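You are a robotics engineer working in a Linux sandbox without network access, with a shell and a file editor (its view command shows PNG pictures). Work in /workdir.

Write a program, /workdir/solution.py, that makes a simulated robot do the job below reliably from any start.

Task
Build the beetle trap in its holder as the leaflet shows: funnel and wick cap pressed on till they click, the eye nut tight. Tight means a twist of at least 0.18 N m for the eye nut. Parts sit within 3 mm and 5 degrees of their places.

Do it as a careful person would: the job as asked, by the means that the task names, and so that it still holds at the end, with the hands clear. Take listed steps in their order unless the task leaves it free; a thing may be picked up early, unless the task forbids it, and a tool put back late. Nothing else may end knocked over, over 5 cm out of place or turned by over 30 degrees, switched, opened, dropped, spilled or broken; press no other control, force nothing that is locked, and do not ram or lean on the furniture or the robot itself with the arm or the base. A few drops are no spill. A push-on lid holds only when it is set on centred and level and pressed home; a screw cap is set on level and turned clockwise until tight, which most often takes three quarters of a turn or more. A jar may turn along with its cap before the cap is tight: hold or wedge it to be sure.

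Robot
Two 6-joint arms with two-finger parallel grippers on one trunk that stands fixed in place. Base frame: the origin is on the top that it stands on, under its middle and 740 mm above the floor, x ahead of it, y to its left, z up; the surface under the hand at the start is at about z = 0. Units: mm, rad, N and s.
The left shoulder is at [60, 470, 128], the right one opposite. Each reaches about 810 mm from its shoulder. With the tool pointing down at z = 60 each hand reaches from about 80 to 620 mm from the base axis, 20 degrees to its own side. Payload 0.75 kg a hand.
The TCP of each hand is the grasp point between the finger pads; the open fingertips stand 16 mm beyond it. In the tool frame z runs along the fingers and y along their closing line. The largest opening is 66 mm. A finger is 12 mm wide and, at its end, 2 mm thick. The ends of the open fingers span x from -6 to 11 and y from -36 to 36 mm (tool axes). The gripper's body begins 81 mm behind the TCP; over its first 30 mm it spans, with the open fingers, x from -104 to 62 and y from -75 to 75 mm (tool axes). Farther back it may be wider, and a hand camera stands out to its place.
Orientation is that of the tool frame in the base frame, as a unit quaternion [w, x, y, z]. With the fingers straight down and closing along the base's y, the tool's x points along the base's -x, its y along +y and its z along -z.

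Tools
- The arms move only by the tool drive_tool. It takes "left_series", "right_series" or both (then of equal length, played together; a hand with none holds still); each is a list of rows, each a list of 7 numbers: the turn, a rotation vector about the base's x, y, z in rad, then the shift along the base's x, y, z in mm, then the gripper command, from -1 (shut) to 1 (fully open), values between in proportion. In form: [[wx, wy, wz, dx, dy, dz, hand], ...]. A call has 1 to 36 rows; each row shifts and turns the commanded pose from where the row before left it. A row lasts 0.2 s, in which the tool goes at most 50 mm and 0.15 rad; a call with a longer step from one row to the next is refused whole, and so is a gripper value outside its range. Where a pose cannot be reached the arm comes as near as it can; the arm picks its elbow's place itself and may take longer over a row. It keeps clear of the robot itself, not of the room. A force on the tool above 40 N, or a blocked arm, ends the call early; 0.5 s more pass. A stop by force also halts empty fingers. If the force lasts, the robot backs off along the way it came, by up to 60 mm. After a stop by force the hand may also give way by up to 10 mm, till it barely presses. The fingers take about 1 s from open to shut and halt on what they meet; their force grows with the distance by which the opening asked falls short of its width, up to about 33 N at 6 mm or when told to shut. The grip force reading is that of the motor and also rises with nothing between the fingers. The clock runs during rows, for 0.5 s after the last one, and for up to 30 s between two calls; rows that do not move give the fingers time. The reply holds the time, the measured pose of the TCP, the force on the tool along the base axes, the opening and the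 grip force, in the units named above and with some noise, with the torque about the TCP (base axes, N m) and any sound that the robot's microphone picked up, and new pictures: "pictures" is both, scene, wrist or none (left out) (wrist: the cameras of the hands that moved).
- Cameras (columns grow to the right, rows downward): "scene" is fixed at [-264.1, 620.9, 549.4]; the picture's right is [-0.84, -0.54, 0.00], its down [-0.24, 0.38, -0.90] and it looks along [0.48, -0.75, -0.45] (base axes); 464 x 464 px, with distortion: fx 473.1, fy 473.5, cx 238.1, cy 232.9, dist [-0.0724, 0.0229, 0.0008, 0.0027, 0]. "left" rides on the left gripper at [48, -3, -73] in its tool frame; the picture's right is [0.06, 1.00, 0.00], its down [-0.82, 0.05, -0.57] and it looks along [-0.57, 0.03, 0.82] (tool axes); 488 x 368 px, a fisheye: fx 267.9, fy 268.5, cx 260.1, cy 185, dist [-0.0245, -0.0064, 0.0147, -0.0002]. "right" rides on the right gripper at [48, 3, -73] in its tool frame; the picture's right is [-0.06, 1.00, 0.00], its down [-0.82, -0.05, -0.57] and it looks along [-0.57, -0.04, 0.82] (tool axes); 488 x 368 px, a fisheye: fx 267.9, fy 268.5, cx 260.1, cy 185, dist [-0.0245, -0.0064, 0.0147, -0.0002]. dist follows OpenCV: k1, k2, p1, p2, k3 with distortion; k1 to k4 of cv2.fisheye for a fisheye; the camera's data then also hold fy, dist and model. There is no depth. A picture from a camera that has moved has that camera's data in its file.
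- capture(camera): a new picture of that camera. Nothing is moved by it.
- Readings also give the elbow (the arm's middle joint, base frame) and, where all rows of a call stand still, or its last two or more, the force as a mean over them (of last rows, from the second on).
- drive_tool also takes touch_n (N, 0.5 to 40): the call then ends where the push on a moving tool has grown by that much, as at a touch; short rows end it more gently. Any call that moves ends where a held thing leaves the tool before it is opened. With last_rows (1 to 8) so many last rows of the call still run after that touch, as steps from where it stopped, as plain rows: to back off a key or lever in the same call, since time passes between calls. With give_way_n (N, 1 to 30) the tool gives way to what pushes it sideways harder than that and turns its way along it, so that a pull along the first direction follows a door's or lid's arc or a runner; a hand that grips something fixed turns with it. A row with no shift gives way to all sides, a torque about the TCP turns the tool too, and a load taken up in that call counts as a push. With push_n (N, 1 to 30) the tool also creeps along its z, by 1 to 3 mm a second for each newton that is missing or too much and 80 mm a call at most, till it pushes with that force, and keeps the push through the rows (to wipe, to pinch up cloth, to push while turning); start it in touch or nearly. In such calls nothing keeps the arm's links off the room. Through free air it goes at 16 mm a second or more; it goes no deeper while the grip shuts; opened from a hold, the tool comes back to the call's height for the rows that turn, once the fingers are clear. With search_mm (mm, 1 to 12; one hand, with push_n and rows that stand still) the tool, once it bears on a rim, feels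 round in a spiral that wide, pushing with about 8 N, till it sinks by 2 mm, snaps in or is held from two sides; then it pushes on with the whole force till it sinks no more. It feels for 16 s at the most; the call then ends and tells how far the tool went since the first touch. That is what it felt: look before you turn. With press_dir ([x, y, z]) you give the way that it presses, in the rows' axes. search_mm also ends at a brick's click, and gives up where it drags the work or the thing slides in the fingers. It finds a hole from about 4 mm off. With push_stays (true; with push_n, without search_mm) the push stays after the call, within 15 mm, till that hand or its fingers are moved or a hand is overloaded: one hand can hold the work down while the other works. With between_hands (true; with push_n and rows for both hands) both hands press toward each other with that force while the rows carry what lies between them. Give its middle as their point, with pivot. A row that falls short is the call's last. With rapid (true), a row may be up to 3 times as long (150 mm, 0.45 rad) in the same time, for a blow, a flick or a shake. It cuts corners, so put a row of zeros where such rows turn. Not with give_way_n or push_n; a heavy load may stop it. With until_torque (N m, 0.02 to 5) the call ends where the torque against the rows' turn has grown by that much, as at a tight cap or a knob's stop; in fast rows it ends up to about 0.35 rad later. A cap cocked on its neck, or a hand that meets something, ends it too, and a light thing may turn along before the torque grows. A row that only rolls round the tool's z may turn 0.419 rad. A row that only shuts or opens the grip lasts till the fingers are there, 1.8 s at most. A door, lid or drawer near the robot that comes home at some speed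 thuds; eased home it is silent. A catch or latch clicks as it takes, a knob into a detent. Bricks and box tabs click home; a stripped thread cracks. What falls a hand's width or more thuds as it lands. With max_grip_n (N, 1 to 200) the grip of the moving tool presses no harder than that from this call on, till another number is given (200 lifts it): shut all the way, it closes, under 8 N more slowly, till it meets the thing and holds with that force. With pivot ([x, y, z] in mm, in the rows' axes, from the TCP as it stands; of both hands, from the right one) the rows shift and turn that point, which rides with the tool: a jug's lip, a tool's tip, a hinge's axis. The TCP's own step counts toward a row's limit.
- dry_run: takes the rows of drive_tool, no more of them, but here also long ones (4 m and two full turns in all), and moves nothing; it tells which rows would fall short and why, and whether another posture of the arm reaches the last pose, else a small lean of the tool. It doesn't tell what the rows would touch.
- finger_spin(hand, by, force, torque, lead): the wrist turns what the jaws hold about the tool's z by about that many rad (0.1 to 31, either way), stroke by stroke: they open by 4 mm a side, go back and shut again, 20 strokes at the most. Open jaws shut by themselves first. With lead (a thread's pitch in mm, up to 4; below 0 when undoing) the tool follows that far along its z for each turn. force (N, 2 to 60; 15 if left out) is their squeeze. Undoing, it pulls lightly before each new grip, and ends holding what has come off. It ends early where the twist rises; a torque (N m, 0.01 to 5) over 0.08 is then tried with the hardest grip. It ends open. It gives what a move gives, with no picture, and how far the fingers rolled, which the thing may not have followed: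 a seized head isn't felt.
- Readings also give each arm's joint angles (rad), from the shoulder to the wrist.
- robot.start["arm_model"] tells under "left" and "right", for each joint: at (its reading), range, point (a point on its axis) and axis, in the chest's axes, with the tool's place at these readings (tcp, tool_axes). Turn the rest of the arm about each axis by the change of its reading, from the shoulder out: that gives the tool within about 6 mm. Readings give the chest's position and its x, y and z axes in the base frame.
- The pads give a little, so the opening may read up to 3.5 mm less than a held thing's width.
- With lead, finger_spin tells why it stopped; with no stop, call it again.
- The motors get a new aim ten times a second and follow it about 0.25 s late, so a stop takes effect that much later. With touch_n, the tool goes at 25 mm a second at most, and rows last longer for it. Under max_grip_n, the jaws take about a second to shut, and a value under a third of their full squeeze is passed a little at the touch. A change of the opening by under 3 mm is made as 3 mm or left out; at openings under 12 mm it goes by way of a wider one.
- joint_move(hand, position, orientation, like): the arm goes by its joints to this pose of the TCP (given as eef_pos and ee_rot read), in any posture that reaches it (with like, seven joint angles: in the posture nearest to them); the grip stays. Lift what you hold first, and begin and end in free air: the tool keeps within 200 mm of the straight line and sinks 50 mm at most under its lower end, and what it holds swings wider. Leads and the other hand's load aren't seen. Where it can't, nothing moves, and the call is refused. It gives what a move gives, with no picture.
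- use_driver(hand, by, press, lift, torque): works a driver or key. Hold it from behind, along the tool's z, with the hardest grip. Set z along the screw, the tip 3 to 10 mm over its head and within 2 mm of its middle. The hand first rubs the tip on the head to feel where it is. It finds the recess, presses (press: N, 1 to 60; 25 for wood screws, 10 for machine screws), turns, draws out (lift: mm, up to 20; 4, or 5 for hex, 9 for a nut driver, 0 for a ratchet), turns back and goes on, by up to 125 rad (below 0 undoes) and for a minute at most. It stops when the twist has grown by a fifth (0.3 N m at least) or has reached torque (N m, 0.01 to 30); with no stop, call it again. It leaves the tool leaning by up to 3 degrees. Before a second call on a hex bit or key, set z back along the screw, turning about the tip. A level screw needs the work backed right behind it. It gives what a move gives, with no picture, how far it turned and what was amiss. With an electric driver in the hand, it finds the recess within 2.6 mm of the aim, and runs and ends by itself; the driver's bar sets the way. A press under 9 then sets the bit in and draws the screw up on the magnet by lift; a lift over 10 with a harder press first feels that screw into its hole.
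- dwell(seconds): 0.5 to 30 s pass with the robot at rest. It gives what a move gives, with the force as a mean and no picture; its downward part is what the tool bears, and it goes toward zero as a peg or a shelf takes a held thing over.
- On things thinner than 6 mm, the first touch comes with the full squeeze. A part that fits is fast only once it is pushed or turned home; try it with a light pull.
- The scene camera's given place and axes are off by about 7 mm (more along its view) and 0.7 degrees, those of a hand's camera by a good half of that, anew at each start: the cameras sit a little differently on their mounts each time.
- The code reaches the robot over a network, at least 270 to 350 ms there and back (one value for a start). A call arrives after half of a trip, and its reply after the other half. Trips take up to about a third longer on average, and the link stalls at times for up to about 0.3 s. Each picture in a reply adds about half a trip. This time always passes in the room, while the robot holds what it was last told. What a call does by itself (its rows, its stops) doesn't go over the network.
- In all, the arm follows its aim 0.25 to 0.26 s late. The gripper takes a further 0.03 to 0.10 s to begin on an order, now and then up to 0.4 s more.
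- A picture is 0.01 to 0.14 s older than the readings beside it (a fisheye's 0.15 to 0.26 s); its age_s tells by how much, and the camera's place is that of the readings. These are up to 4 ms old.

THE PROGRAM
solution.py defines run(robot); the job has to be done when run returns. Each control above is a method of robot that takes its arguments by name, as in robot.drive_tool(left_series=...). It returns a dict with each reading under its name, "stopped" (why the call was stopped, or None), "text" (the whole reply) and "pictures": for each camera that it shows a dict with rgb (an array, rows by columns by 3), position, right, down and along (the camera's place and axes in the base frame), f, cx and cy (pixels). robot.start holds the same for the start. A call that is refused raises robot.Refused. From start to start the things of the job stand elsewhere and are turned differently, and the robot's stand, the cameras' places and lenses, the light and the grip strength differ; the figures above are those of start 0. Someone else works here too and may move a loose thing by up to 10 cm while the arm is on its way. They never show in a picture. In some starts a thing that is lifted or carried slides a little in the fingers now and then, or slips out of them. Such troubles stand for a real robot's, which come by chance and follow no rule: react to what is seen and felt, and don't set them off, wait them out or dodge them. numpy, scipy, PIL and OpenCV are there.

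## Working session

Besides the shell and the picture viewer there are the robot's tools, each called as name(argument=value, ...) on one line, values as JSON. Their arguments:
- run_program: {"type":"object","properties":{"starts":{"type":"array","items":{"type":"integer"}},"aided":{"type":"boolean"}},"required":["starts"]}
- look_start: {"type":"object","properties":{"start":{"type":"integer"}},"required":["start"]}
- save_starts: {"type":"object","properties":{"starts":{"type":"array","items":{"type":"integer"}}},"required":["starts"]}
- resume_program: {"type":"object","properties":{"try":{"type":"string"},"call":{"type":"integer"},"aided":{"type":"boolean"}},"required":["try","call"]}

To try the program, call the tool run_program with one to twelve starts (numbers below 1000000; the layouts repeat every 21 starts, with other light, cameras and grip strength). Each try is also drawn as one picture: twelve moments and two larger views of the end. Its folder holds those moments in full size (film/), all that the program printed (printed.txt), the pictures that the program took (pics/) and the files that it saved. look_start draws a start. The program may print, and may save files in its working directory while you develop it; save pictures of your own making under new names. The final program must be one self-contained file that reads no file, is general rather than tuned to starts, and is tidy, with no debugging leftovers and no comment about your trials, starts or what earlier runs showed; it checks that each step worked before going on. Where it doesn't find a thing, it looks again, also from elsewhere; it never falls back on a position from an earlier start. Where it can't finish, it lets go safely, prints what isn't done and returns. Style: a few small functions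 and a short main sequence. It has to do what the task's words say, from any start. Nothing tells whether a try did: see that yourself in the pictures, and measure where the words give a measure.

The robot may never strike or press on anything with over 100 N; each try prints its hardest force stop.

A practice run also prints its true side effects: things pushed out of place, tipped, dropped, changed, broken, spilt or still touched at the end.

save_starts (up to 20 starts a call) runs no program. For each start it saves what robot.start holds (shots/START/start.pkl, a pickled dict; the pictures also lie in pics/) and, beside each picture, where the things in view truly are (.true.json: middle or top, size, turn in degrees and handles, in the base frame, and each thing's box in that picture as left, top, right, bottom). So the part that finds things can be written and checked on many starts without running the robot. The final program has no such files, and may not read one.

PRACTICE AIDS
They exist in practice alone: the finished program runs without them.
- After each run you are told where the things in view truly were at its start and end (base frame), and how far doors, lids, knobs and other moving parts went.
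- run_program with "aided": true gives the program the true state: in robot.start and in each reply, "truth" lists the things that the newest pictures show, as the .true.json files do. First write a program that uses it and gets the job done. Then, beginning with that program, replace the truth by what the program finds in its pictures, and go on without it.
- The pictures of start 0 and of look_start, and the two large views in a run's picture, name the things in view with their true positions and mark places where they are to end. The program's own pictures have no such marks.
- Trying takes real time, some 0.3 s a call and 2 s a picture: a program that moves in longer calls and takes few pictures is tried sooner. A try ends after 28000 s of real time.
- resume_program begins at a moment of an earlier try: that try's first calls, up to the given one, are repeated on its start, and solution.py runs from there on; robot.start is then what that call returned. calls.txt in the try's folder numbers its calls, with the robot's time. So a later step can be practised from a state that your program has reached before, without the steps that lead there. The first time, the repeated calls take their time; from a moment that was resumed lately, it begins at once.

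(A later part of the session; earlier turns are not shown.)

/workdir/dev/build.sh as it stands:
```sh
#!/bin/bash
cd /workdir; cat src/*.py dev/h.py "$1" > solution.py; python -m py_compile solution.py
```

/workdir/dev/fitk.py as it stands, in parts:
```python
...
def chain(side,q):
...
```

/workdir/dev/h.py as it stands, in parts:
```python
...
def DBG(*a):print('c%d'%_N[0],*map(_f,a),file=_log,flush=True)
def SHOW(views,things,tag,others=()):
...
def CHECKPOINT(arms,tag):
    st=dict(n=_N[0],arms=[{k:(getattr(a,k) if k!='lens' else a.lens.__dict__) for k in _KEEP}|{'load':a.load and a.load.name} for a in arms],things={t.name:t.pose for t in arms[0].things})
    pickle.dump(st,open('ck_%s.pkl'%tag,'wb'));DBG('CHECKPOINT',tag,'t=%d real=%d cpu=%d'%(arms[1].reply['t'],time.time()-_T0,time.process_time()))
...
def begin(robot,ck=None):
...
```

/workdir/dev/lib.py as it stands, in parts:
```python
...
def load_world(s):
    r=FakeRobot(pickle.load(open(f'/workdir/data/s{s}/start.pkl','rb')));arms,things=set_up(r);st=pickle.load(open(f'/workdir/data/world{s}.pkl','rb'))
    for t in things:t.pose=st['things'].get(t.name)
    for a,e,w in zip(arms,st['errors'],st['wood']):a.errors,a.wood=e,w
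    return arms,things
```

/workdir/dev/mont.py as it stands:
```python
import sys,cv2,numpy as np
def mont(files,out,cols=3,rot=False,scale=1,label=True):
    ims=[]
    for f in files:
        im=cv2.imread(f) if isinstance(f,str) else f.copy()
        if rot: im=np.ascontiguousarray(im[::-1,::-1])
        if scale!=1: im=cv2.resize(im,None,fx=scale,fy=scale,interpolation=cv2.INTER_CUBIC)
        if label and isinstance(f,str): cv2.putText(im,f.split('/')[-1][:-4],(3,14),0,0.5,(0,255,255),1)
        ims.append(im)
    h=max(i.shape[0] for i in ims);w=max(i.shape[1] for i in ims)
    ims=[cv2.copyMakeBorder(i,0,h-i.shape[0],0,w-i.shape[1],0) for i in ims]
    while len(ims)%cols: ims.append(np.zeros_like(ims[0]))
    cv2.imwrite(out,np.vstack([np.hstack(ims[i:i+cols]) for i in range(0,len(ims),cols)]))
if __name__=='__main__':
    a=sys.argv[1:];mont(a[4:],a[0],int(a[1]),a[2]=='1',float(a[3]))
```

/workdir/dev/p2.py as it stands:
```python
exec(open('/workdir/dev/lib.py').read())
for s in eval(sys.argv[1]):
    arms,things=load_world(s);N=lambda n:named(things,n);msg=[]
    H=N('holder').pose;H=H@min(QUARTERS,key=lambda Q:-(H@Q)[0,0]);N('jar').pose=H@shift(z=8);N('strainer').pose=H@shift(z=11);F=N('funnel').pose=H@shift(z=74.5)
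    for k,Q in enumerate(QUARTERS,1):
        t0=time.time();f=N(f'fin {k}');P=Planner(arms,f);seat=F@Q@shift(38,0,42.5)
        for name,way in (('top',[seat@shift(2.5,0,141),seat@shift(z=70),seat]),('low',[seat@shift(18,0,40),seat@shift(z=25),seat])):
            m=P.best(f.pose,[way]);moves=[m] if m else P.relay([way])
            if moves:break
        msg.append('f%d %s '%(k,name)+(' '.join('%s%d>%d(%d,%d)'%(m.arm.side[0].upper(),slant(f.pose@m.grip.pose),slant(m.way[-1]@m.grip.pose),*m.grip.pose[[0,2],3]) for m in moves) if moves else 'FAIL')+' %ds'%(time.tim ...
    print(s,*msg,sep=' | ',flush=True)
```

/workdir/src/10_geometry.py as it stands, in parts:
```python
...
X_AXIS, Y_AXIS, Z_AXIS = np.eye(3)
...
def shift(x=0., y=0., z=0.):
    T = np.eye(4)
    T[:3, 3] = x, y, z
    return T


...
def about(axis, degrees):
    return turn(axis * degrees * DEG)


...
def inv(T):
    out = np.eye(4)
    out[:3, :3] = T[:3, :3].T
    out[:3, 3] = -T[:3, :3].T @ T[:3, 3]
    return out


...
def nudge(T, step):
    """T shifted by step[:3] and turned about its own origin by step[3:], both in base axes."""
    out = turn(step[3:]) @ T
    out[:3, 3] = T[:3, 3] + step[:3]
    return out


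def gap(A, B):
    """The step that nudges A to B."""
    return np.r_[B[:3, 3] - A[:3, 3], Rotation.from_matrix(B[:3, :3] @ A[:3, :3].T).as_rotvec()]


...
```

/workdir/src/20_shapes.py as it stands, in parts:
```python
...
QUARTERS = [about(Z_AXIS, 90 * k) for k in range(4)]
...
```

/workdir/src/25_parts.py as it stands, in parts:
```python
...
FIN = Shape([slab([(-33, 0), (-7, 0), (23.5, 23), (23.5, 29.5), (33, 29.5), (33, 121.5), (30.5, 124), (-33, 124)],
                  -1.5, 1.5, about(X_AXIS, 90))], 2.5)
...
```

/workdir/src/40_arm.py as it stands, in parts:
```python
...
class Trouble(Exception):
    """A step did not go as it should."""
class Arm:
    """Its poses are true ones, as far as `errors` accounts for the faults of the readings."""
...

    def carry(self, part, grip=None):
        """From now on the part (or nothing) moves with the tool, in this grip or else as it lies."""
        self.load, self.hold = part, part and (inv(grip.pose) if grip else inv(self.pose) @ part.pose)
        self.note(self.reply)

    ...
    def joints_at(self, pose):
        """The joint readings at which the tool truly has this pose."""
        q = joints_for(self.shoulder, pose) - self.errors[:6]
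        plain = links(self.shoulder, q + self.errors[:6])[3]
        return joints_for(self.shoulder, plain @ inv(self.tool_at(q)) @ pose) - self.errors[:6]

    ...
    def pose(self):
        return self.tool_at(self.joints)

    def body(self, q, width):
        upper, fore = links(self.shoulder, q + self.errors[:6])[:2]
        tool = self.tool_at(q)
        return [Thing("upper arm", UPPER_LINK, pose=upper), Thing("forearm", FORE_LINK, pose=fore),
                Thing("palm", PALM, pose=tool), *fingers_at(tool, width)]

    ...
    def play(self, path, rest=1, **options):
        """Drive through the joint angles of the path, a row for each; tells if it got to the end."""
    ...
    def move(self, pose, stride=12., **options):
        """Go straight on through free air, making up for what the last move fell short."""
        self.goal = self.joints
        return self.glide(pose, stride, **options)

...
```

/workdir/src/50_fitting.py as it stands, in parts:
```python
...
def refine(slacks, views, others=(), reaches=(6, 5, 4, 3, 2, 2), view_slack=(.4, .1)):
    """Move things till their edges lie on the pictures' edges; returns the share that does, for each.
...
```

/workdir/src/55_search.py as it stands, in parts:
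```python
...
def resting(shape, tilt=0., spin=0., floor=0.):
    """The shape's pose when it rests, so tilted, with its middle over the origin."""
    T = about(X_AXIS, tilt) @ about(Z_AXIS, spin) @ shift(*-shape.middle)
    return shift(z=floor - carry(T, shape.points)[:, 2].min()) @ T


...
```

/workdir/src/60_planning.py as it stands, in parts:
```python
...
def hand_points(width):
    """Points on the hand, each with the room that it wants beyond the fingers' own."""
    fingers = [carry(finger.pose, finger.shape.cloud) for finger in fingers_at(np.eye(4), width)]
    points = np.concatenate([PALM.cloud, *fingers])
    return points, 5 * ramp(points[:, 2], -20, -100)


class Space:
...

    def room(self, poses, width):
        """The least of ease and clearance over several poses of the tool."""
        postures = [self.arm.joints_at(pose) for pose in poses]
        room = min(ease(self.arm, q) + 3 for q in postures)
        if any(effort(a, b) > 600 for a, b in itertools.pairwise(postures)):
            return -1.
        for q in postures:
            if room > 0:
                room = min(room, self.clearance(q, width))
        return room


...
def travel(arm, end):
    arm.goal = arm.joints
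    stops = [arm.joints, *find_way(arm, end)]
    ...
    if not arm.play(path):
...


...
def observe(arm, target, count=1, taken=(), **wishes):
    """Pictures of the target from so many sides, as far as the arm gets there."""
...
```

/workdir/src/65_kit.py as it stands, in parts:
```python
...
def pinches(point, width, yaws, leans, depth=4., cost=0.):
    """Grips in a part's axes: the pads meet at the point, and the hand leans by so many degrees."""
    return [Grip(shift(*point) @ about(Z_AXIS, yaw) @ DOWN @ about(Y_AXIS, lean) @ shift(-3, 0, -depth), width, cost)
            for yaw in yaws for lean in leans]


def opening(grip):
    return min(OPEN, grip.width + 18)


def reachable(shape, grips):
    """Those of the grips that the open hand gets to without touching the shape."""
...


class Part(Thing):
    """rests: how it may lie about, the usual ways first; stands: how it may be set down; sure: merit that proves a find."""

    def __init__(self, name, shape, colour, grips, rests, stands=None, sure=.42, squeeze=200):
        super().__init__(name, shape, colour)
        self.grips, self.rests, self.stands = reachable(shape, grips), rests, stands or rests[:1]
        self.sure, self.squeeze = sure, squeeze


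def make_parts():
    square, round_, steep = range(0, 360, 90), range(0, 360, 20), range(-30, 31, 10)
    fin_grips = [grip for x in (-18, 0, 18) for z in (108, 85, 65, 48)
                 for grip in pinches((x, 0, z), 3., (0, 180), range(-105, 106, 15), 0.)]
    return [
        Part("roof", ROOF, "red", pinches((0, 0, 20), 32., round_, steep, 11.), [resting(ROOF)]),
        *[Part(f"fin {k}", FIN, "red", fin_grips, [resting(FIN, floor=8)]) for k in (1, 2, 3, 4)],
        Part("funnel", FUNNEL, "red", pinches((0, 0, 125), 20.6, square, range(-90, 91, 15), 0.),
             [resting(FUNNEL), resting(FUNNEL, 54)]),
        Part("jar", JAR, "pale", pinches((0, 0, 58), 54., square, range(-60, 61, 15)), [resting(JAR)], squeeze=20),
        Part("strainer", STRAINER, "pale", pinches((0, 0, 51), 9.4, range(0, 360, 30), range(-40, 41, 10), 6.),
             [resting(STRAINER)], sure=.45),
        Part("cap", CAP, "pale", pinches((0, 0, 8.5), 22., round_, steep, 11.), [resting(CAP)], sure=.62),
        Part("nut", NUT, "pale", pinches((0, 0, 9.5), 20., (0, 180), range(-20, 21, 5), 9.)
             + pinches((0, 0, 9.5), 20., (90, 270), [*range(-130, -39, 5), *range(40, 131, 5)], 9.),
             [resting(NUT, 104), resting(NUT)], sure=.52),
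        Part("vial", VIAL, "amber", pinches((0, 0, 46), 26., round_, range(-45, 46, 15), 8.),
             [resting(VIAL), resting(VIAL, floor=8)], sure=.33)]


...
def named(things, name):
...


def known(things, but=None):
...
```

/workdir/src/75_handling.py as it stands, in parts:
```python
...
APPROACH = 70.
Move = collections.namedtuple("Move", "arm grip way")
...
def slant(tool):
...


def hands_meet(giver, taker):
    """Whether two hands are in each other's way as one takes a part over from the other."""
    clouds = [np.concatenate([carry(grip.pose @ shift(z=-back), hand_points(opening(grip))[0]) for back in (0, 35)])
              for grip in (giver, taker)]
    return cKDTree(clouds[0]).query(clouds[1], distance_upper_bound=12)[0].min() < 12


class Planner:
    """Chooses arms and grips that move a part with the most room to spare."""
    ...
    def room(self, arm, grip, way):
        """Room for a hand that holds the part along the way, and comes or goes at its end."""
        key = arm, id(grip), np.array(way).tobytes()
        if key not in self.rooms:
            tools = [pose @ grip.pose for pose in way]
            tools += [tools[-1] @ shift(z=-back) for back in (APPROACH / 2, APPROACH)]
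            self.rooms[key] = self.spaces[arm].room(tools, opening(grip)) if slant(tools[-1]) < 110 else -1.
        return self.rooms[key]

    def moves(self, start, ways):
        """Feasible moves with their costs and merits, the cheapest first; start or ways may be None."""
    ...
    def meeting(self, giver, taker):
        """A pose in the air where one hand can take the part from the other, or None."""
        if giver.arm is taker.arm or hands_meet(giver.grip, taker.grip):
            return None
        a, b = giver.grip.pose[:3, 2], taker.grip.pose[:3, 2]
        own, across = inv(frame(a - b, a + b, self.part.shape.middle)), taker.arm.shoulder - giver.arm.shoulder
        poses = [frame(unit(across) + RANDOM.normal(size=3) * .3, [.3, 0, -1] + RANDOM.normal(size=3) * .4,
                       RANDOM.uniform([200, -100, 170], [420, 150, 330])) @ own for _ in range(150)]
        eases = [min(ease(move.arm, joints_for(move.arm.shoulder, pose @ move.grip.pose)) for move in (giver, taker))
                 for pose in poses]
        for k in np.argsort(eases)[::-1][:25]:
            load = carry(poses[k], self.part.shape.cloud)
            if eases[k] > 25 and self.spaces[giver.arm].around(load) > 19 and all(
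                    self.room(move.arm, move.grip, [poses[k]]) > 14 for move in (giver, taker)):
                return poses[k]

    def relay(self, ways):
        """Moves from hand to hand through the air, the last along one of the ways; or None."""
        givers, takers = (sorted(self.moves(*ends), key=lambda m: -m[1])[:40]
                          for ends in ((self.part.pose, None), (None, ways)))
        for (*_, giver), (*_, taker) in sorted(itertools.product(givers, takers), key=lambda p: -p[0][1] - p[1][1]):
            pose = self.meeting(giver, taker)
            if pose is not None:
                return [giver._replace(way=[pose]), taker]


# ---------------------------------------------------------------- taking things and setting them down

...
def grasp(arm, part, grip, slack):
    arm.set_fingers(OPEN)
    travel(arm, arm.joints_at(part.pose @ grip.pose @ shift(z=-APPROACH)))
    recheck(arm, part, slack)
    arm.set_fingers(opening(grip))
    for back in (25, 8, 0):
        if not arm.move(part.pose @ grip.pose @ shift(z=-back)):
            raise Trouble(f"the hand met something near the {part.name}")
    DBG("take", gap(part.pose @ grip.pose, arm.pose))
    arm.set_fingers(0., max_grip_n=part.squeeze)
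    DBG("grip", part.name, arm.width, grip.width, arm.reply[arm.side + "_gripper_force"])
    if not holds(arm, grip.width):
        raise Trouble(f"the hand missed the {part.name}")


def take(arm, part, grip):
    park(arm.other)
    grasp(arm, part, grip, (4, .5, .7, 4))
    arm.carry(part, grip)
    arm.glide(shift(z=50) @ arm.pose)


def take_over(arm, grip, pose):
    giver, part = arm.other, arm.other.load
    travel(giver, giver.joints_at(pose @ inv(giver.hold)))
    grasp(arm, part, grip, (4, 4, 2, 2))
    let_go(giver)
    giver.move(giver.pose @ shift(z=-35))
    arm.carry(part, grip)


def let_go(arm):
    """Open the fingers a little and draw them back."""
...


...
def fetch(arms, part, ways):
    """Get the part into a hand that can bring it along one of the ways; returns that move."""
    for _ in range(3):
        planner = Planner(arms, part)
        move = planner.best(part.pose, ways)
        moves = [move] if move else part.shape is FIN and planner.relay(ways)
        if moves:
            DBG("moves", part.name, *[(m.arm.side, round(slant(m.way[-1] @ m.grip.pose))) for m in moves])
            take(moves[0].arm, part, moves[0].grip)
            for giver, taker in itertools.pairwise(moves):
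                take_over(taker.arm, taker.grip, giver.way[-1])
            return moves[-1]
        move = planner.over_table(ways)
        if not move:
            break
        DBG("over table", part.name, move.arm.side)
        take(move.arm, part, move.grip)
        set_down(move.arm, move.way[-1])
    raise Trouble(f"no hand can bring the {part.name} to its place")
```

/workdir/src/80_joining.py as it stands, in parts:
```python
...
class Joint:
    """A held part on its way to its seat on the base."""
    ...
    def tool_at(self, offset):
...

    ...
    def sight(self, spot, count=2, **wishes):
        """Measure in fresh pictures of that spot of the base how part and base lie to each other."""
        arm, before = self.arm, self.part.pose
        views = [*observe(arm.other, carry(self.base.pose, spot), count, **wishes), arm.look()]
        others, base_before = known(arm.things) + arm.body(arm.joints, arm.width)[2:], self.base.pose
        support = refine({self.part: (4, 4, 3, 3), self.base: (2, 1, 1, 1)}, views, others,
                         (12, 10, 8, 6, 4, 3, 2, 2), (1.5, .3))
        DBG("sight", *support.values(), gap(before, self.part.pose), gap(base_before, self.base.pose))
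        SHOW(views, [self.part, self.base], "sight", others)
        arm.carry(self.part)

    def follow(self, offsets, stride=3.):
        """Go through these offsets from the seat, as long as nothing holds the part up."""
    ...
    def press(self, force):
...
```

View /workdir/m.png

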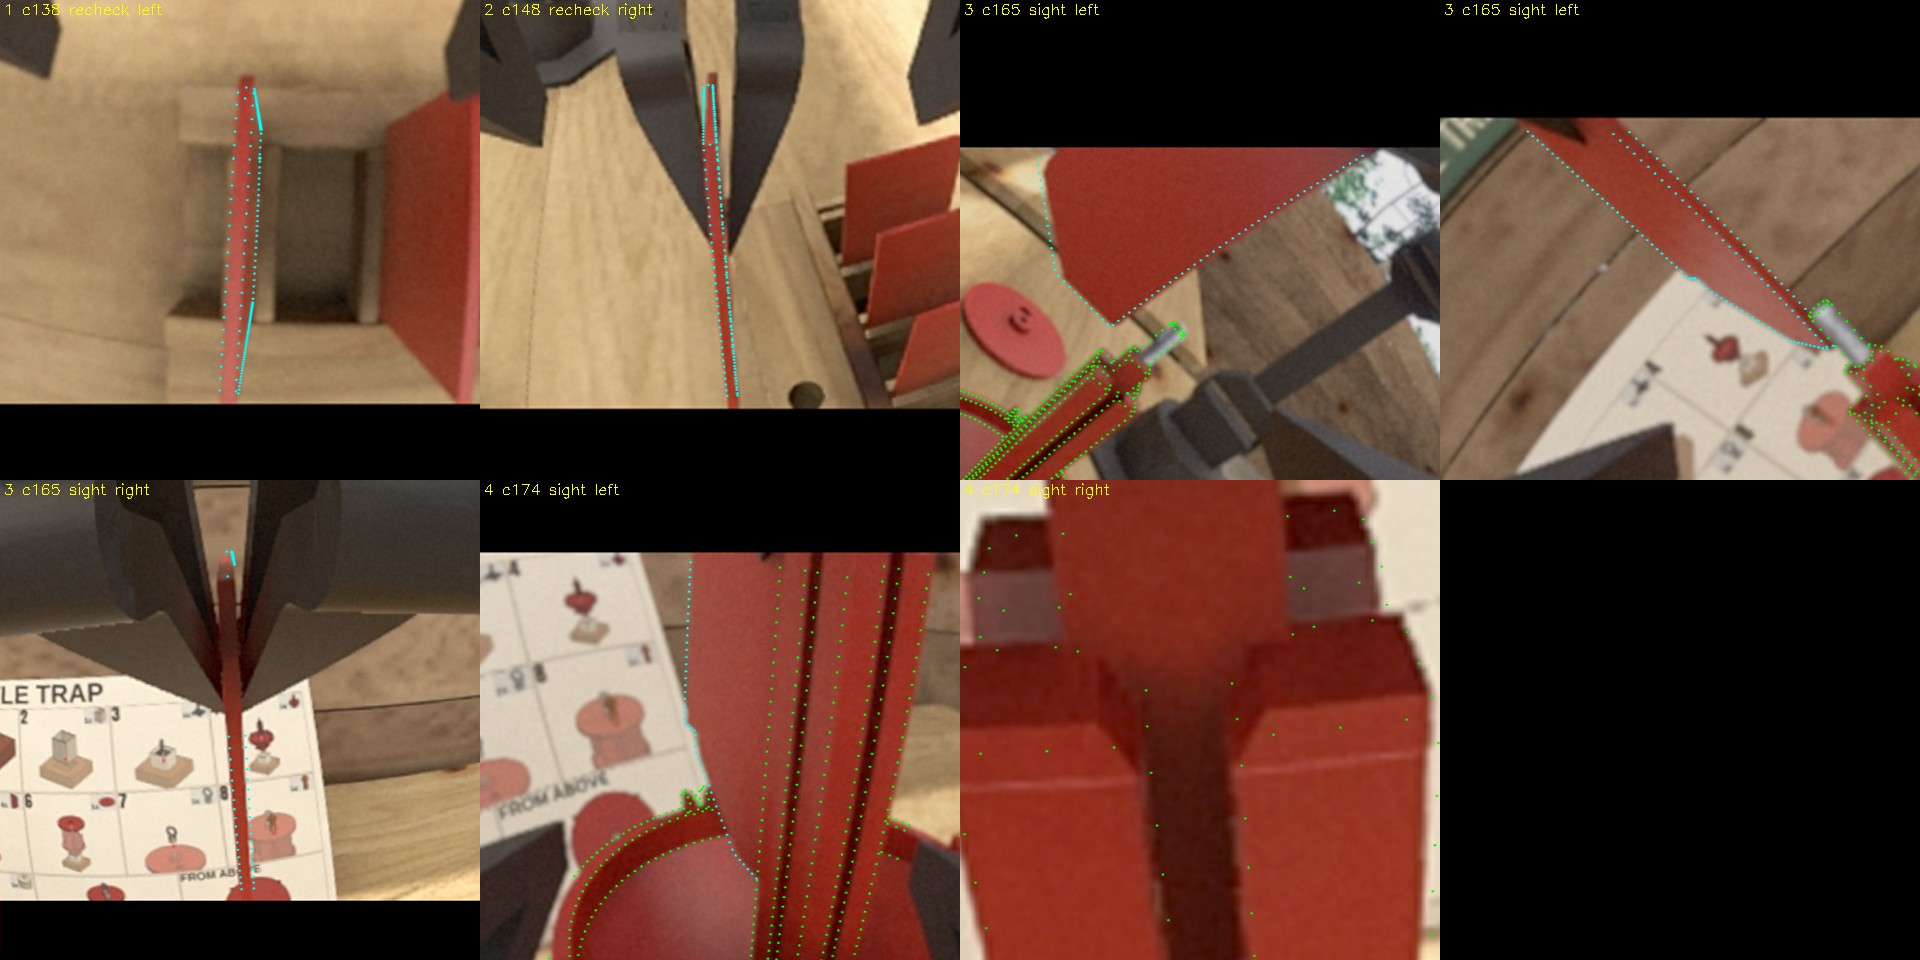

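```bash
cd /workdir && python - <<'E'
p='/workdir/src/75_handling.py';s=open(p).read()
s=s.replace('''            tools = [pose @ grip.pose for pose in way]
            tools += [tools[-1] @ shift(z=-back) for back in (APPROACH / 2, APPROACH)]
            self.rooms[key] = self.spaces[arm].room(tools, opening(grip)) if slant(tools[-1]) < 110 else -1.
''','''            held = [(pose @ grip.pose, grip.width) for pose in way]
            free = [(held[-1][0] @ shift(z=-back), opening(grip)) for back in (0, APPROACH / 2, APPROACH)]
            self.rooms[key] = self.spaces[arm].room(held + free) if slant(held[-1][0]) < 110 else -1.
''')
s=s.replace('''    grasp(arm, part, grip, (4, .5, .7, 4))
    arm.carry(part, grip)
''','''    grasp(arm, part, grip, (4, .5, .7, 4))
''')
s=s.replace('''    grasp(arm, part, grip, (4, 4, 2, 2))
    let_go(giver)
    giver.move(giver.pose @ shift(z=-35))
    arm.carry(part, grip)
''','''    grasp(arm, part, grip, (2, 2, .5, .5))
    let_go(giver)
    giver.move(giver.pose @ shift(z=-35))
''')
s=s.replace('''        raise Trouble(f"the hand missed the {part.name}")
''','''        raise Trouble(f"the hand missed the {part.name}")
    slip = gap(shift(), inv(arm.pose) @ part.pose @ grip.pose) * [1, 0, 1, 0, 1, 0]
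    arm.carry(part, nudge(shift(), slip) @ inv(grip.pose))
''')
open(p,'w').write(s)
p='/workdir/src/40_arm.py';s=open(p).read()
s=s.replace('''    def carry(self, part, grip=None):
        """From now on the part (or nothing) moves with the tool, in this grip or else as it lies."""
        self.load, self.hold = part, part and (inv(grip.pose) if grip else inv(self.pose) @ part.pose)
''','''    def carry(self, part, hold=None):
        """From now on the part (or nothing) moves with the tool; hold is its pose in the tool's axes."""
        self.load, self.hold = part, hold
''')
open(p,'w').write(s)
p='/workdir/src/80_joining.py';s=open(p).read()
s=s.replace("arm.carry(self.part)","arm.carry(self.part, inv(arm.pose) @ self.part.pose)")
open(p,'w').write(s)
p='/workdir/src/60_planning.py';s=open(p).read()
s=s.replace('''    def room(self, poses, width):
        """The least of ease and clearance over several poses of the tool."""
        postures = [self.arm.joints_at(pose) for pose in poses]
''','''    def room(self, stops):
        """The least of ease and clearance over several poses of the tool, each with its opening."""
        postures = [self.arm.joints_at(pose) for pose, _ in stops]
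''').replace('''        for q in postures:
            if room > 0:''','''        for q, (_, width) in zip(postures, stops):
            if room > 0:''')
open(p,'w').write(s)
E
cat >> dev/h.py <<'E'
_play=Arm.play;_J=open('joints.txt','a')
def _logged(s,path,*a,**k):
    g0,h0,q0=s.goal,s.heading,s.joints;ok=_play(s,path,*a,**k)
    if len(path):print(_N[0],int(s.side=='right'),int(ok),len(path),int(s.load is not None),*np.round(np.r_[q0,g0,h0,s.goal,s.heading,s.joints],5),file=_J,flush=True)
    return ok
Arm.play=_logged
E
export OMP_NUM_THREADS=1 OPENBLAS_NUM_THREADS=1; (timeout 550 python dev/p2.py "[0,2,3,4,5,7]" & timeout 550 python dev/p2.py "[1,10,11,12,18,19]"; wait)
```

```text
0 | f1 low FAIL 8s | f2 top L30>30(2,106) 0s | f3 top L14>51(-15,108) R45>44(2,62) 6s | f4 top L14>59(-15,108) R45>44(2,62) 7s
1 | f1 low FAIL 10s | f2 top L29>29(2,63) 1s | f3 top L15>38(-15,108) R44>44(2,62) 8s | f4 top L15>55(-15,108) R44>45(2,62) 8s
2 | f1 top R15>14(20,85) 2s | f2 top R15>14(15,84) 2s | f3 low FAIL 12s | f4 top L15>48(-15,108) R44>44(2,62) 8s
10 | f1 low FAIL 8s | f2 top L29>30(2,83) 0s | f3 top L15>48(-15,108) R44>45(2,62) 7s | f4 top L15>61(-15,108) R44>44(2,62) 8s
3 | f1 low FAIL 8s | f2 top L29>29(2,83) 0s | f3 top L15>61(-15,108) R44>45(2,62) 6s | f4 top L15>35(-15,108) R44>45(2,62) 9s
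11 | f1 low FAIL 12s | f2 top L29>30(20,63) 1s | f3 top L15>46(-15,108) R44>44(2,62) 10s | f4 top L15>28(-15,108) R44>44(2,62) 9s
4 | f1 low R14>15(-2,65) 8s | f2 low L29>30(2,63) 9s | f3 top L15>38(-15,108) R44>44(2,62) 8s | f4 top L15>37(-15,108) R44>44(2,62) 9s
12 | f1 low FAIL 13s | f2 top L30>30(20,63) 1s | f3 top L14>37(-15,108) R45>44(2,62) 8s | f4 top L14>49(-15,108) R45>44(2,62) 8s
5 | f1 low FAIL 9s | f2 low L30>30(-2,66) 9s | f3 top L14>49(-15,108) R45>44(2,62) 7s | f4 top L14>54(-15,108) R45>44(2,62) 9s
18 | f1 low FAIL 9s | f2 low FAIL 9s | f3 top L14>23(-15,108) R45>44(2,62) 8s | f4 top L14>34(-15,108) R45>44(2,62) 8s
7 | f1 low FAIL 8s | f2 top L30>29(2,83) 0s | f3 top L14>48(-15,108) R45>44(2,62) 7s | f4 top L14>35(-15,108) R45>45(2,62) 7s
19 | f1 low FAIL 9s | f2 top L45>45(2,62) 1s | f3 top L14>57(-15,108) R45>44(2,62) 7s | f4 top L14>35(-15,108) R45>44(2,62) 8s
```

```bash
cd /workdir && cat > dev/p3.py <<'E'
exec(open('/workdir/dev/lib.py').read())
for s in eval(sys.argv[1]):
    arms,things=load_world(s);N=lambda n:named(things,n)
    H=N('holder').pose;H=H@min(QUARTERS,key=lambda Q:-(H@Q)[0,0]);N('jar').pose=H@shift(z=8);N('strainer').pose=H@shift(z=11);F=N('funnel').pose=H@shift(z=74.5)
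    print(s,H[:2,3])
    for k,Q in list(enumerate(QUARTERS,1))[:2]:
        f=N(f'fin {k}');f.grips=reachable(FIN,[g for x in (-18,0,12,24) for z in (114,100,85,65,48) for g in pinches((x,0,z),3.,(0,180),range(-105,106,10),0.)]);P=Planner(arms,f);seat=F@Q@shift(38,0,42.5)
        for name,way in (('top',[seat@shift(2.5,0,135),seat@shift(z=70),seat]),('low',[seat@shift(12,0,30),seat@shift(z=22),seat])):
            for a in arms:
                ok={}
                for g in f.grips:
                    r=P.room(a,g,way)
                    if r>1.5:ok.setdefault(round(np.degrees(np.arctan2(-g.pose[0,2],-g.pose[2,2]))),[]).append(r)
                print('  f%d'%k,name,a.side[0],' '.join('%d:%dx%d'%(l,len(v),max(v)) for l,v in sorted(ok.items())))
        f.pose=seat
E
export OMP_NUM_THREADS=1 OPENBLAS_NUM_THREADS=1; (timeout 550 python dev/p3.py "[0,5,1]" >o1.txt & timeout 550 python dev/p3.py "[11,18]" >o2.txt; wait); cat o1.txt o2.txt
```

```text
0 [283.88 -39.1 ]
  f1 top l 
  f1 top r 
  f1 low l 
  f1 low r -25:5x6 -15:3x3
  f2 top l 15:3x11 25:24x20 35:28x20 45:30x20 55:28x20 65:24x20 75:18x20 85:10x20
  f2 top r -35:1x1
  f2 low l 5:7x9 15:23x20 25:29x20 35:28x20 45:30x20 55:28x20 65:24x20 75:18x20 85:10x20
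  f2 low r -35:2x1 -25:5x6 -15:7x6
5 [ 290.62 -143.02]
  f1 top l 
  f1 top r -25:5x6 -15:6x7
  f1 low l 
  f1 low r -25:5x6 -15:9x16 -5:14x16 5:14x9 15:1x3
  f2 top l 35:1x1 45:18x20 55:30x20 65:28x20 75:23x20 85:20x20
  f2 top r -35:2x1 -25:5x6 -15:8x8
  f2 low l 25:14x15 35:28x20 45:30x20 55:30x20 65:28x20 75:23x20 85:20x20
  f2 low r -35:2x1 -25:5x6 -15:10x16 -5:14x15 5:8x5
1 [241.49 -92.61]
  f1 top l 
  f1 top r -25:5x6 -15:1x2
  f1 low l 
  f1 low r -25:5x6 -15:9x16 -5:14x14 5:13x8 15:3x5
  f2 top l 25:10x15 35:26x20 45:30x20 55:30x20 65:30x20 75:29x20 85:4x4
  f2 top r -35:2x1 -25:5x6 -15:2x3
  f2 low l 15:17x20 25:29x20 35:28x20 45:30x20 55:30x20 65:30x20 75:29x20 85:4x4
  f2 low r -35:2x1 -25:5x6 -15:10x16 -5:13x11 5:2x2
11 [ 188.51 -139.05]
  f1 top l 
  f1 top r -25:5x6 -15:9x11 -5:8x8 5:4x6
  f1 low l 
  f1 low r -25:5x6 -15:9x16 -5:14x20 5:20x17 15:22x15 25:15x9 35:3x4
  f2 top l 25:3x2 35:19x19 45:30x20 55:30x20 65:30x20 75:12x20
  f2 top r -35:2x1 -25:5x6 -15:10x14 -5:4x6 5:1x1
  f2 low l 15:6x13 25:29x20 35:28x20 45:30x20 55:30x20 65:30x20 75:12x20
  f2 low r -35:2x1 -25:5x6 -15:10x16 -5:14x20 5:12x11 15:1x2
18 [ 237.18 -141.47]
  f1 top l 
  f1 top r -25:5x6 -15:9x11 -5:6x7 5:2x3
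  f1 low l 
  f1 low r -25:5x6 -15:9x16 -5:14x20 5:20x16 15:15x12 25:7x5
  f2 top l 35:9x17 45:29x20 55:30x20 65:30x20 75:29x20
  f2 top r -35:2x1 -25:5x6 -15:10x14 -5:2x2
  f2 low l 15:1x2 25:26x20 35:28x20 45:30x20 55:30x20 65:30x20 75:29x20
  f2 low r -35:2x1 -25:5x6 -15:10x16 -5:14x18 5:13x9
```

```bash
cd /workdir && python - <<'E'
p='/workdir/src/65_kit.py';s=open(p).read()
s=s.replace('''for x in (-18, 0, 18) for z in (108, 85, 65, 48)
                 for grip in pinches((x, 0, z), 3., (0, 180), range(-105, 106, 15), 0.)]''','''for x, z in ((-18, 112), (2, 112), (23, 112), (18, 88), (-15, 70), (2, 62), (18, 52))
                 for grip in pinches((x, 0, z), 3., (0, 180), range(-95, 96, 10), 0.)]''')
open(p,'w').write(s)
p='/workdir/src/75_handling.py';s=open(p).read()
s=s.replace('''    clouds = [np.concatenate([carry(grip.pose @ shift(z=-back), hand_points(opening(grip))[0]) for back in (0, 35)])
              for grip in (giver, taker)]
    return cKDTree(clouds[0]).query(clouds[1], distance_upper_bound=12)[0].min() < 12
''','''    tree = hand_tree(opening(giver))
    poses = [shift(z=a) @ inv(giver.pose) @ taker.pose @ shift(z=-b) for a, b in ((0, 0), (0, 35), (35, 0))]
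    return any(tree.query(carry(pose, tree.data), distance_upper_bound=12)[0].min() < 12 for pose in poses)
''').replace('''def hands_meet(''','''@functools.cache
def hand_tree(width):
    return cKDTree(hand_points(width)[0])


def hands_meet(''').replace("sorted(self.moves(*ends), key=lambda m: -m[1])[:40]\n                          for ends in","list(self.moves(*ends)) for ends in")
open(p,'w').write(s)
E
sed -i "s/seat@shift(2.5,0,141)/seat@shift(2.5,0,135)/; s/seat@shift(18,0,40),seat@shift(z=25)/seat@shift(-33)@about(Y_AXIS,2.5)@shift(33+12,0,36),seat@shift(z=25)/" dev/p2.py
export OMP_NUM_THREADS=1 OPENBLAS_NUM_THREADS=1; (timeout 570 python dev/p2.py "[0,2,3,4,5,7,6,8,9,13]" >o1.txt & timeout 570 python dev/p2.py "[1,10,11,12,18,19,14,15,16,17,20]" >o2.txt; wait); cat o1.txt o2.txt
```

```text
0 | f1 low FAIL 6s | f2 top L25>25(25,110) 0s | f3 top L14>48(-15,112) R35>34(20,50) 4s | f4 top L14>57(-15,112) R35>34(20,50) 5s
2 | f1 top R25>24(25,113) 1s | f2 top R25>24(25,113) 2s | f3 top L15>37(-15,112) R34>34(20,50) 5s | f4 top L15>57(-15,112) R34>34(20,50) 5s
3 | f1 low FAIL 6s | f2 top L24>24(20,86) 0s | f3 top L15>41(-15,112) R34>35(20,50) 4s | f4 top L15>29(-15,112) R34>35(20,50) 5s
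4 | f1 low R14>15(0,62) 6s | f2 low L24>25(4,60) 5s | f3 top L15>40(-15,112) R34>34(20,50) 5s | f4 top L15>30(-15,112) R34>34(20,50) 5s
5 | f1 low L64>54(-16,114) R4>4(25,112) 7s | f2 top L74>34(-17,114) R14>14(25,112) 5s | f3 top L14>53(-15,112) R35>34(20,50) 5s | f4 top L14>33(-15,112) R35>34(20,50) 6s
7 | f1 low FAIL 6s | f2 top L25>24(20,86) 0s | f3 top L14>53(-15,112) R35>34(20,50) 4s | f4 top L14>60(-15,112) R35>35(20,50) 4s
6 | f1 top R35>35(20,110) 1s | f2 top L34>35(20,50) 2s | f3 top L15>50(-15,112) R34>35(20,50) 5s | f4 top L15>44(-15,112) R34>34(20,50) 6s
8 | f1 top R25>24(25,113) 1s | f2 top L44>45(20,85) 1s | f3 top L15>57(-15,112) R34>34(20,50) 6s | f4 top L15>52(-15,112) R34>34(20,50) 7s
9 | f1 low L65>30(-16,114) R5>4(25,112) 6s | f2 low L65>40(-16,114) R5>4(25,112) 7s | f3 top L15>34(-15,112) R34>34(20,50) 4s | f4 top L15>26(-15,112) R34>34(20,50) 4s
13 | f1 low L65>55(-16,114) R5>4(25,112) 7s | f2 top R55>55(-19,109) L34>35(20,50) 4s | f3 top L5>68(-15,112) R44>44(20,49) 5s | f4 top L15>35(-15,112) R34>34(20,50) 5s
1 | f1 top L64>45(16,54) R25>24(25,113) 4s | f2 top L34>34(25,110) 0s | f3 top L15>57(-15,112) R34>34(20,50) 5s | f4 top L5>37(-15,112) R44>45(20,49) 5s
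10 | f1 low FAIL 6s | f2 top L24>25(20,86) 0s | f3 top L54>55(-16,72) 2s | f4 top L15>20(-15,112) R34>34(20,50) 5s
11 | f1 top L84>45(1,64) R15>14(25,112) 4s | f2 top L34>35(20,86) 1s | f3 top L15>24(-15,112) R34>34(20,50) 6s | f4 top L15>46(-15,112) R34>34(20,50) 6s
12 | f1 top L74>49(-17,114) R14>14(25,112) 4s | f2 top L35>35(20,86) 1s | f3 top L14>46(-15,112) R35>34(20,50) 5s | f4 top L14>30(-15,112) R35>34(20,50) 5s
18 | f1 top R34>34(20,110) 1s | f2 top L74>65(-17,114) R14>14(25,112) 3s | f3 top L14>32(-15,112) R35>34(20,50) 5s | f4 top L14>51(-15,112) R35>34(20,50) 5s
19 | f1 top L45>23(20,49) R14>14(0,111) 4s | f2 top L45>45(4,59) 1s | f3 top L14>50(-15,112) R35>34(20,50) 4s | f4 top L14>44(-15,112) R35>34(20,50) 5s
14 | f1 top R25>24(4,113) 2s | f2 top R55>59(-16,67) L44>45(20,49) 4s | f3 top L15>52(-15,112) R34>34(20,50) 5s | f4 top L15>16(-15,112) R34>34(20,50) 5s
15 | f1 top L44>34(20,49) R15>14(0,111) 5s | f2 top L44>45(20,85) 1s | f3 top L15>34(-15,112) R34>34(20,50) 5s | f4 top L15>26(-15,112) R34>34(20,50) 5s
16 | f1 low L64>55(-16,114) R4>4(25,112) 6s | f2 low L64>61(-16,114) R4>4(25,112) 6s | f3 top L4>68(-15,112) R45>44(20,49) 4s | f4 top L14>35(-15,112) R35>34(20,50) 4s
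17 | f1 low L64>35(-16,114) R4>4(25,112) 6s | f2 top L35>35(20,50) 2s | f3 top L4>44(-15,112) R45>44(20,49) 5s | f4 top L14>48(-15,112) R35>34(20,50) 5s
20 | f1 top L75>47(-17,114) R15>14(25,112) 5s | f2 top L44>45(0,64) 2s | f3 top L5>54(-15,112) R44>44(20,49) 5s | f4 top L15>60(-15,112) R34>34(20,50) 5s
```

```bash
cd /workdir && cat > dev/p4.py <<'E'
exec(open('/workdir/dev/lib.py').read())
def D(m):g=m.grip.pose;return '%s(%d,%d,%d,%s)'%(m.arm.side[0],g[0,3],g[2,3],round(np.degrees(np.arctan2(-g[0,2],-g[2,2]))),'cam+' if np.cross(g[:3,2],g[:3,0])[1]<0 else 'cam-')
for s in eval(sys.argv[1]):
    arms,things=load_world(s);N=lambda n:named(things,n)
    H=N('holder').pose;H=H@min(QUARTERS,key=lambda Q:-(H@Q)[0,0]);N('jar').pose=H@shift(z=8);N('strainer').pose=H@shift(z=11);F=N('funnel').pose=H@shift(z=74.5)
    seat=F@shift(38,0,42.5);way=[seat@shift(-33)@about(Y_AXIS,2.5)@shift(33+12,0,36),seat@shift(z=25),seat]
    for k in (1,4):
        f=N(f'fin {k}');P=Planner(arms,f)
        T=[m[2] for m in P.moves(None,[way])];G=[m[2] for m in P.moves(f.pose,None)]
        print(s,k,f.pose[:3,3],f.pose[:2,0],'takers',*map(D,T),'givers',len(G),sorted({D(g).split(',',2)[2] for g in G if g.arm.side=='left'}))
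        pairs=[(g,t) for g in G for t in T if g.arm is not t.arm and not hands_meet(g.grip,t.grip)]
        print('  pairs',len(pairs),*[D(g)+D(t)+str(P.meeting(g,t) is not None) for g,t in pairs[:12]])
E
export OMP_NUM_THREADS=1 OPENBLAS_NUM_THREADS=1; python dev/p4.py "[0,3]"
```

```text
0 1 [239.25  94.71   6.96] [ 0.99 -0.15] takers r(0,111,-15,cam+) r(20,88,-15,cam-) r(15,87,-15,cam+) r(25,113,-25,cam-) r(20,110,-25,cam+) r(20,110,-35,cam+) r(25,113,-35,cam-) givers 129 ['-15,cam+)', '-15,cam-)', '-25,cam+)', '-25,cam-)', '-35,cam+)', '-35,cam-)', '-45,cam+)', '-45,cam-)', '-5,cam+)', '-5,cam-)', '-55,cam+)', '-55,cam-)', '-65,cam+)', '-65,cam-)', '-75,cam+)', '-75,cam-)', '-85,cam+)', '-85,cam-)', '-95,cam-)', '15,cam+)', '15,cam-)', '25,cam+)', '25,cam-)', '35,cam+)', '35,cam-)', '5,cam+)', '5,cam-)']
  pairs 0
0 4 [260.17 228.08   6.74] [ 0.99 -0.15] takers r(0,111,-15,cam+) r(20,88,-15,cam-) r(15,87,-15,cam+) r(25,113,-25,cam-) r(20,110,-25,cam+) r(20,110,-35,cam+) r(25,113,-35,cam-) givers 158 ['-15,cam+)', '-15,cam-)', '-25,cam+)', '-25,cam-)', '-35,cam+)', '-35,cam-)', '-45,cam+)', '-45,cam-)', '-5,cam+)', '-5,cam-)', '-55,cam+)', '-55,cam-)', '-65,cam+)', '-65,cam-)', '-75,cam+)', '-75,cam-)', '-85,cam+)', '-85,cam-)', '-95,cam-)', '15,cam+)', '15,cam-)', '25,cam+)', '25,cam-)', '35,cam+)', '35,cam-)', '45,cam+)', '45,cam-)', '5,cam+)', '5,cam-)']
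  pairs 1 l(20,49,45,cam-)r(0,111,-15,cam+)True
3 1 [304.07  92.05   6.35] [ 1.   -0.06] takers r(0,111,-15,cam+) r(20,88,-15,cam-) r(15,87,-15,cam+) r(25,113,-25,cam-) r(20,110,-25,cam+) r(20,110,-35,cam+) r(25,113,-35,cam-) givers 127 ['-15,cam+)', '-15,cam-)', '-25,cam+)', '-25,cam-)', '-35,cam+)', '-35,cam-)', '-45,cam+)', '-45,cam-)', '-5,cam+)', '-5,cam-)', '-55,cam+)', '-55,cam-)', '-65,cam+)', '-65,cam-)', '-75,cam+)', '-75,cam-)', '-85,cam-)', '-95,cam-)', '15,cam+)', '15,cam-)', '25,cam+)', '25,cam-)', '5,cam+)', '5,cam-)']
  pairs 0
3 4 [311.62 226.84   6.15] [ 1.   -0.06] takers r(0,111,-15,cam+) r(20,88,-15,cam-) r(15,87,-15,cam+) r(25,113,-25,cam-) r(20,110,-25,cam+) r(20,110,-35,cam+) r(25,113,-35,cam-) givers 153 ['-15,cam+)', '-15,cam-)', '-25,cam+)', '-25,cam-)', '-35,cam+)', '-35,cam-)', '-45,cam+)', '-45,cam-)', '-5,cam+)', '-5,cam-)', '-55,cam+)', '-55,cam-)', '-65,cam+)', '-65,cam-)', '-75,cam+)', '-75,cam-)', '-85,cam-)', '-95,cam-)', '15,cam+)', '15,cam-)', '25,cam+)', '25,cam-)', '35,cam+)', '35,cam-)', '45,cam-)', '5,cam+)', '5,cam-)']
  pairs 1 l(20,49,45,cam-)r(0,111,-15,cam+)True
```

```bash
cd /workdir && python - <<'E'
p='/workdir/src/75_handling.py';s=open(p).read()
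a=s.index('    def relay(self');b=s.index('# ---------------------------------------------------------------- taking things and')
s=s[:a]+'''    def chain(self, giver, takers, handovers):
        """Moves from the giver to one of the takers with so many handovers in the air, or None."""
        spares = [Move(giver.arm.other, grip, None) for grip in self.part.spare_grips]
        for taker in takers if handovers == 1 else spares:
            pose = self.meeting(giver, taker)
            rest = pose is not None and ([taker] if handovers == 1 else self.chain(taker, takers, handovers - 1))
            if rest:
                return [giver._replace(way=[pose]), *rest]

    def relay(self, ways):
        """Moves from hand to hand, the last along one of the ways; or None."""
        givers, takers = ([move for *_, move in sorted(self.moves(*ends), key=lambda m: -m[1])]
                          for ends in ((self.part.pose, None), (None, ways)))
        for handovers, tries in ((1, [takers[:8], takers[8:]]), (2, [takers[:8]]), (3, [takers[:8]])):
            for some, giver in itertools.product(tries, givers if handovers == 1 else givers[:10]):
                moves = self.chain(giver, [t for t in some if (t.arm is giver.arm) == (handovers == 2)], handovers)
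                if moves:
                    return moves


'''+s[b:]
s=s.replace("        spares = [Move(giver.arm.other, grip, None) for grip in self.part.spare_grips]\n        for taker in takers if handovers == 1 else spares:","        spares = [Move(giver.arm.other, grip, None) for grip in self.part.spare_grips if takers]\n        for taker in takers if handovers == 1 else spares:")
s=s.replace("if giver.arm is taker.arm or hands_meet(","if hands_meet(")
s=s.replace("moves = [move] if move else part.shape is FIN and planner.relay(ways)","moves = [move] if move else part.spare_grips and planner.relay(ways)")
open(p,'w').write(s)
p='/workdir/src/65_kit.py';s=open(p).read()
s=s.replace("sure=.42, squeeze=200):","sure=.42, squeeze=200, spare_grips=()):").replace("self.sure, self.squeeze = sure, squeeze","self.sure, self.squeeze, self.spare_grips = sure, squeeze, spare_grips")
s=s.replace('''    return [
        Part("roof"''','''    fin_spares = [grip for x, z, lean in ((-16, 20, 180), (14, 60, 95), (-14, 60, -95), (0, 108, 0))
                  for grip in pinches((x, 0, z), 3., (0,), (lean,), 0.) + pinches((x, 0, z), 3., (180,), (-lean,), 0.)]
    return [
        Part("roof"''').replace('[resting(FIN, floor=8)]) for k','[resting(FIN, floor=8)], spare_grips=fin_spares) for k')
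open(p,'w').write(s)
E
sed -i "s/for name,way in (('top',\[seat@shift(2.5,0,135),seat@shift(z=70),seat\]),(\(.*\))):/for name,way in ((\1),):/" dev/p2.py; grep -n "for name" dev/p2.py
export OMP_NUM_THREADS=1 OPENBLAS_NUM_THREADS=1; (timeout 570 python dev/p2.py "[0,2,3,4,5,7]" >o1.txt & timeout 570 python dev/p2.py "[1,10,11,12,18,19]" >o2.txt; wait); cat o1.txt o2.txt
```

```text
7:        for name,way in (('low',[seat@shift(-33)@about(Y_AXIS,2.5)@shift(33+12,0,36),seat@shift(z=25),seat]),):
0 | f1 low L4>91(-15,112) R179>52(-19,20) L95>68(13,57) R24>24(25,113) 4s | f2 low L15>15(4,111) 0s | f3 low L25>24(4,60) 1s | f4 low L54>31(-16,67) R5>4(4,111) 5s
2 | f1 low R5>4(4,112) 0s | f2 low R25>24(25,113) 2s | f3 low L55>56(-16,67) R4>4(4,111) 4s | f4 low L55>38(-16,67) R4>4(4,111) 5s
3 | f1 low L4>79(-15,111) R179>60(-19,20) L94>52(13,57) R25>25(25,113) 4s | f2 low L14>14(4,111) 0s | f3 low L34>35(4,60) 1s | f4 low L45>17(-17,67) R14>15(0,112) 5s
4 | f1 low R14>15(0,62) 1s | f2 low L24>25(4,60) 0s | f3 low L55>15(-16,67) R4>4(4,111) 4s | f4 low L55>35(-16,67) R4>4(4,111) 5s
5 | f1 low L64>65(-16,114) R4>4(25,112) 4s | f2 low L25>25(4,60) 2s | f3 low L54>23(-16,67) R5>4(4,111) 5s | f4 low L54>30(-16,67) R5>4(4,111) 6s
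7 | f1 low L4>85(-15,112) R179>51(-19,20) L95>69(13,57) R24>24(25,113) 4s | f2 low L15>14(4,111) 0s | f3 low L35>34(20,86) 1s | f4 low L44>20(-17,67) R15>15(0,112) 5s
1 | f1 low L54>38(19,49) R5>4(4,112) 5s | f2 low L14>14(25,111) 0s | f3 low L55>41(-16,67) R4>4(4,111) 5s | f4 low L55>43(-16,67) R4>5(4,111) 5s
10 | f1 low L4>92(-15,111) R179>49(-19,20) L94>54(13,57) R25>25(25,113) 4s | f2 low L14>15(4,111) 0s | f3 low L24>25(4,60) 1s | f4 low L55>45(-16,67) R4>4(4,111) 5s
11 | f1 low L84>35(1,64) R5>4(25,112) 5s | f2 low L24>25(4,110) 0s | f3 low L55>55(-16,67) R4>4(4,111) 5s | f4 low L55>22(-16,67) R4>4(4,111) 6s
12 | f1 low L54>33(-16,114) R5>5(25,111) 5s | f2 low L25>25(4,110) 1s | f3 low L54>47(-16,67) R5>4(4,111) 5s | f4 low L54>65(-16,67) R5>4(4,111) 5s
18 | f1 low R34>34(20,110) 2s | f2 low L25>25(-12,68) 2s | f3 low L54>23(-16,67) R5>4(4,111) 5s | f4 low L54>30(-16,67) R5>4(4,111) 5s
19 | f1 low L64>31(-16,114) R4>4(25,112) 4s | f2 low L25>25(20,86) 0s | f3 low L54>59(-16,114) R5>4(25,111) 4s | f4 low L54>50(-16,114) R5>4(25,111) 5s
```

```bash
cd /workdir && cat > dev/r5.py <<'E'
def tipped(x,y,z,pitch):return shift(x-33,y,z)@about(Y_AXIS,pitch)@shift(33)
def run(robot):
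    arms,things=begin(robot,'018_start2/ck_funnel.pkl');N=lambda n:named(things,n)
    try:
        base=N('funnel');Q0=min(QUARTERS,key=lambda Q:-(base.pose@Q)[0,0]);base.pose=base.pose@Q0
        for k,Q in zip((4,3,2,1),QUARTERS):
            part=N(f'fin {k}');seat=Q@shift(38,0,42.5);S=base.pose@seat
            move=fetch(arms,part,[[S@tipped(14,0,38,2.5),S@shift(z=25),S]]);arm=move.arm
            joint=Joint(arm,base,seat)
            travel(arm,arm.joints_at(joint.tool_at(tipped(25,0,50,2.5))));arm.move(joint.tool_at(tipped(16,0,40,2.5)))
            joint.sight(carry(Q,(20,0,110)),distance=170)
            ok=joint.follow([tipped(x,0,38,2.5) for x in (12,9.5,7.5)])
            arm.play([arm.joints_at(joint.tool_at(tipped(x,y,z,2.5))) for x,y,z in np.repeat([(5,0,37),(4,1.2,35),(3,-1.2,33),(2,1.5,31),(1.5,-1.5,29),(1.5,0,27)],2,0)])
            DBG('wiggled',gap(shift(),joint.offset))
            joint.sight(carry(Q,(20,0,100)),1,distance=170);DBG('off',gap(shift(),joint.offset))
            ok=joint.follow([shift(.5,0,18),shift(0,0,11)]) and joint.follow([shift(0,0,0)])
            if ok:joint.press(3)
            joint.sight(carry(Q,(50,0,90)),1,distance=170);DBG('off',gap(shift(),joint.offset))
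            if not ok:break
            let_go(arm);arm.move(arm.pose@shift(z=-35))
            views=observe(arm.other,part.middle,2,distance=200)
            support=refine({part:(3,3,2,2),base:(2,1,1,1)},views,known(things)+arm.body(arm.joints,arm.width),(12,10,8,6,4,3,2,2),(1.5,.3))
            DBG('seated',*support.values(),gap(shift(),joint.offset));SHOW(views,[part,base],'seated',known(things))
            CHECKPOINT(arms,f'fin{k}')
    except Exception:DBG(traceback.format_exc())
E
dev/build.sh dev/r5.py
```

```text
(no output)
```

resume_program(try="018_start2", call=135)

```text
start 2: the program ran to its end; ended at 637 s after 81 calls; force stops 0; side effects: bt fin1 is still touched; picture: runs/021_start2/film.png
truly, at the start (base frame, mm): catch jar middle [174.0, -129.0, 38.0], turned 69.0 degrees; drain strainer middle [359.0, 244.0, 29.0], turned -9.0 degrees; trap fin middle [331.0, 122.0, 70.0], turned 2.0 degrees; trap fin middle [332.0, 77.0, 70.0], turned 2.0 degrees; trap fin middle [334.0, 32.0, 70.0], turned 2.0 degrees; trap fin middle [335.0, -13.0, 70.0], turned 2.0 degrees; trap roof middle [304.0, -524.0, 12.0], turned -41.0 degrees; lure vial middle [105.0, -19.0, 30.0], turned -98.0 degrees; trap funnel middle [290.0, -310.0, 99.0], turned -90.0 degrees; eye nut middle [467.0, -287.0, 8.0], turned 43.0 degrees; wick cap middle [163.0, -321.0, 10.0], turned 110.0 degrees
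truly, at the end (base frame, mm): catch jar middle [289.0, -140.0, 46.0], turned -90.0 degrees; drain strainer middle [290.0, -141.0, 41.0], turned -179.0 degrees; trap fin middle [329.0, -139.0, 179.0], turned 0.0 degrees; trap fin middle [291.0, -100.0, 186.0], turned 86.0 degrees; trap fin middle [334.0, 33.0, 70.0], turned 2.0 degrees; trap fin middle [335.0, -12.0, 70.0], turned 2.0 degrees; trap roof middle [304.0, -524.0, 12.0], turned -41.0 degrees; lure vial middle [105.0, -19.0, 30.0], turned -98.0 degrees; trap funnel middle [289.0, -140.0, 174.0], turned 90.0 degrees; wick cap middle [163.0, -321.0, 10.0], turned 110.0 degrees; fin rack middle [309.0, 54.0, 22.0], turned -88.0 degrees; trap leaflet middle [563.0, -16.0, 133.0], turned -80.0 degrees
```

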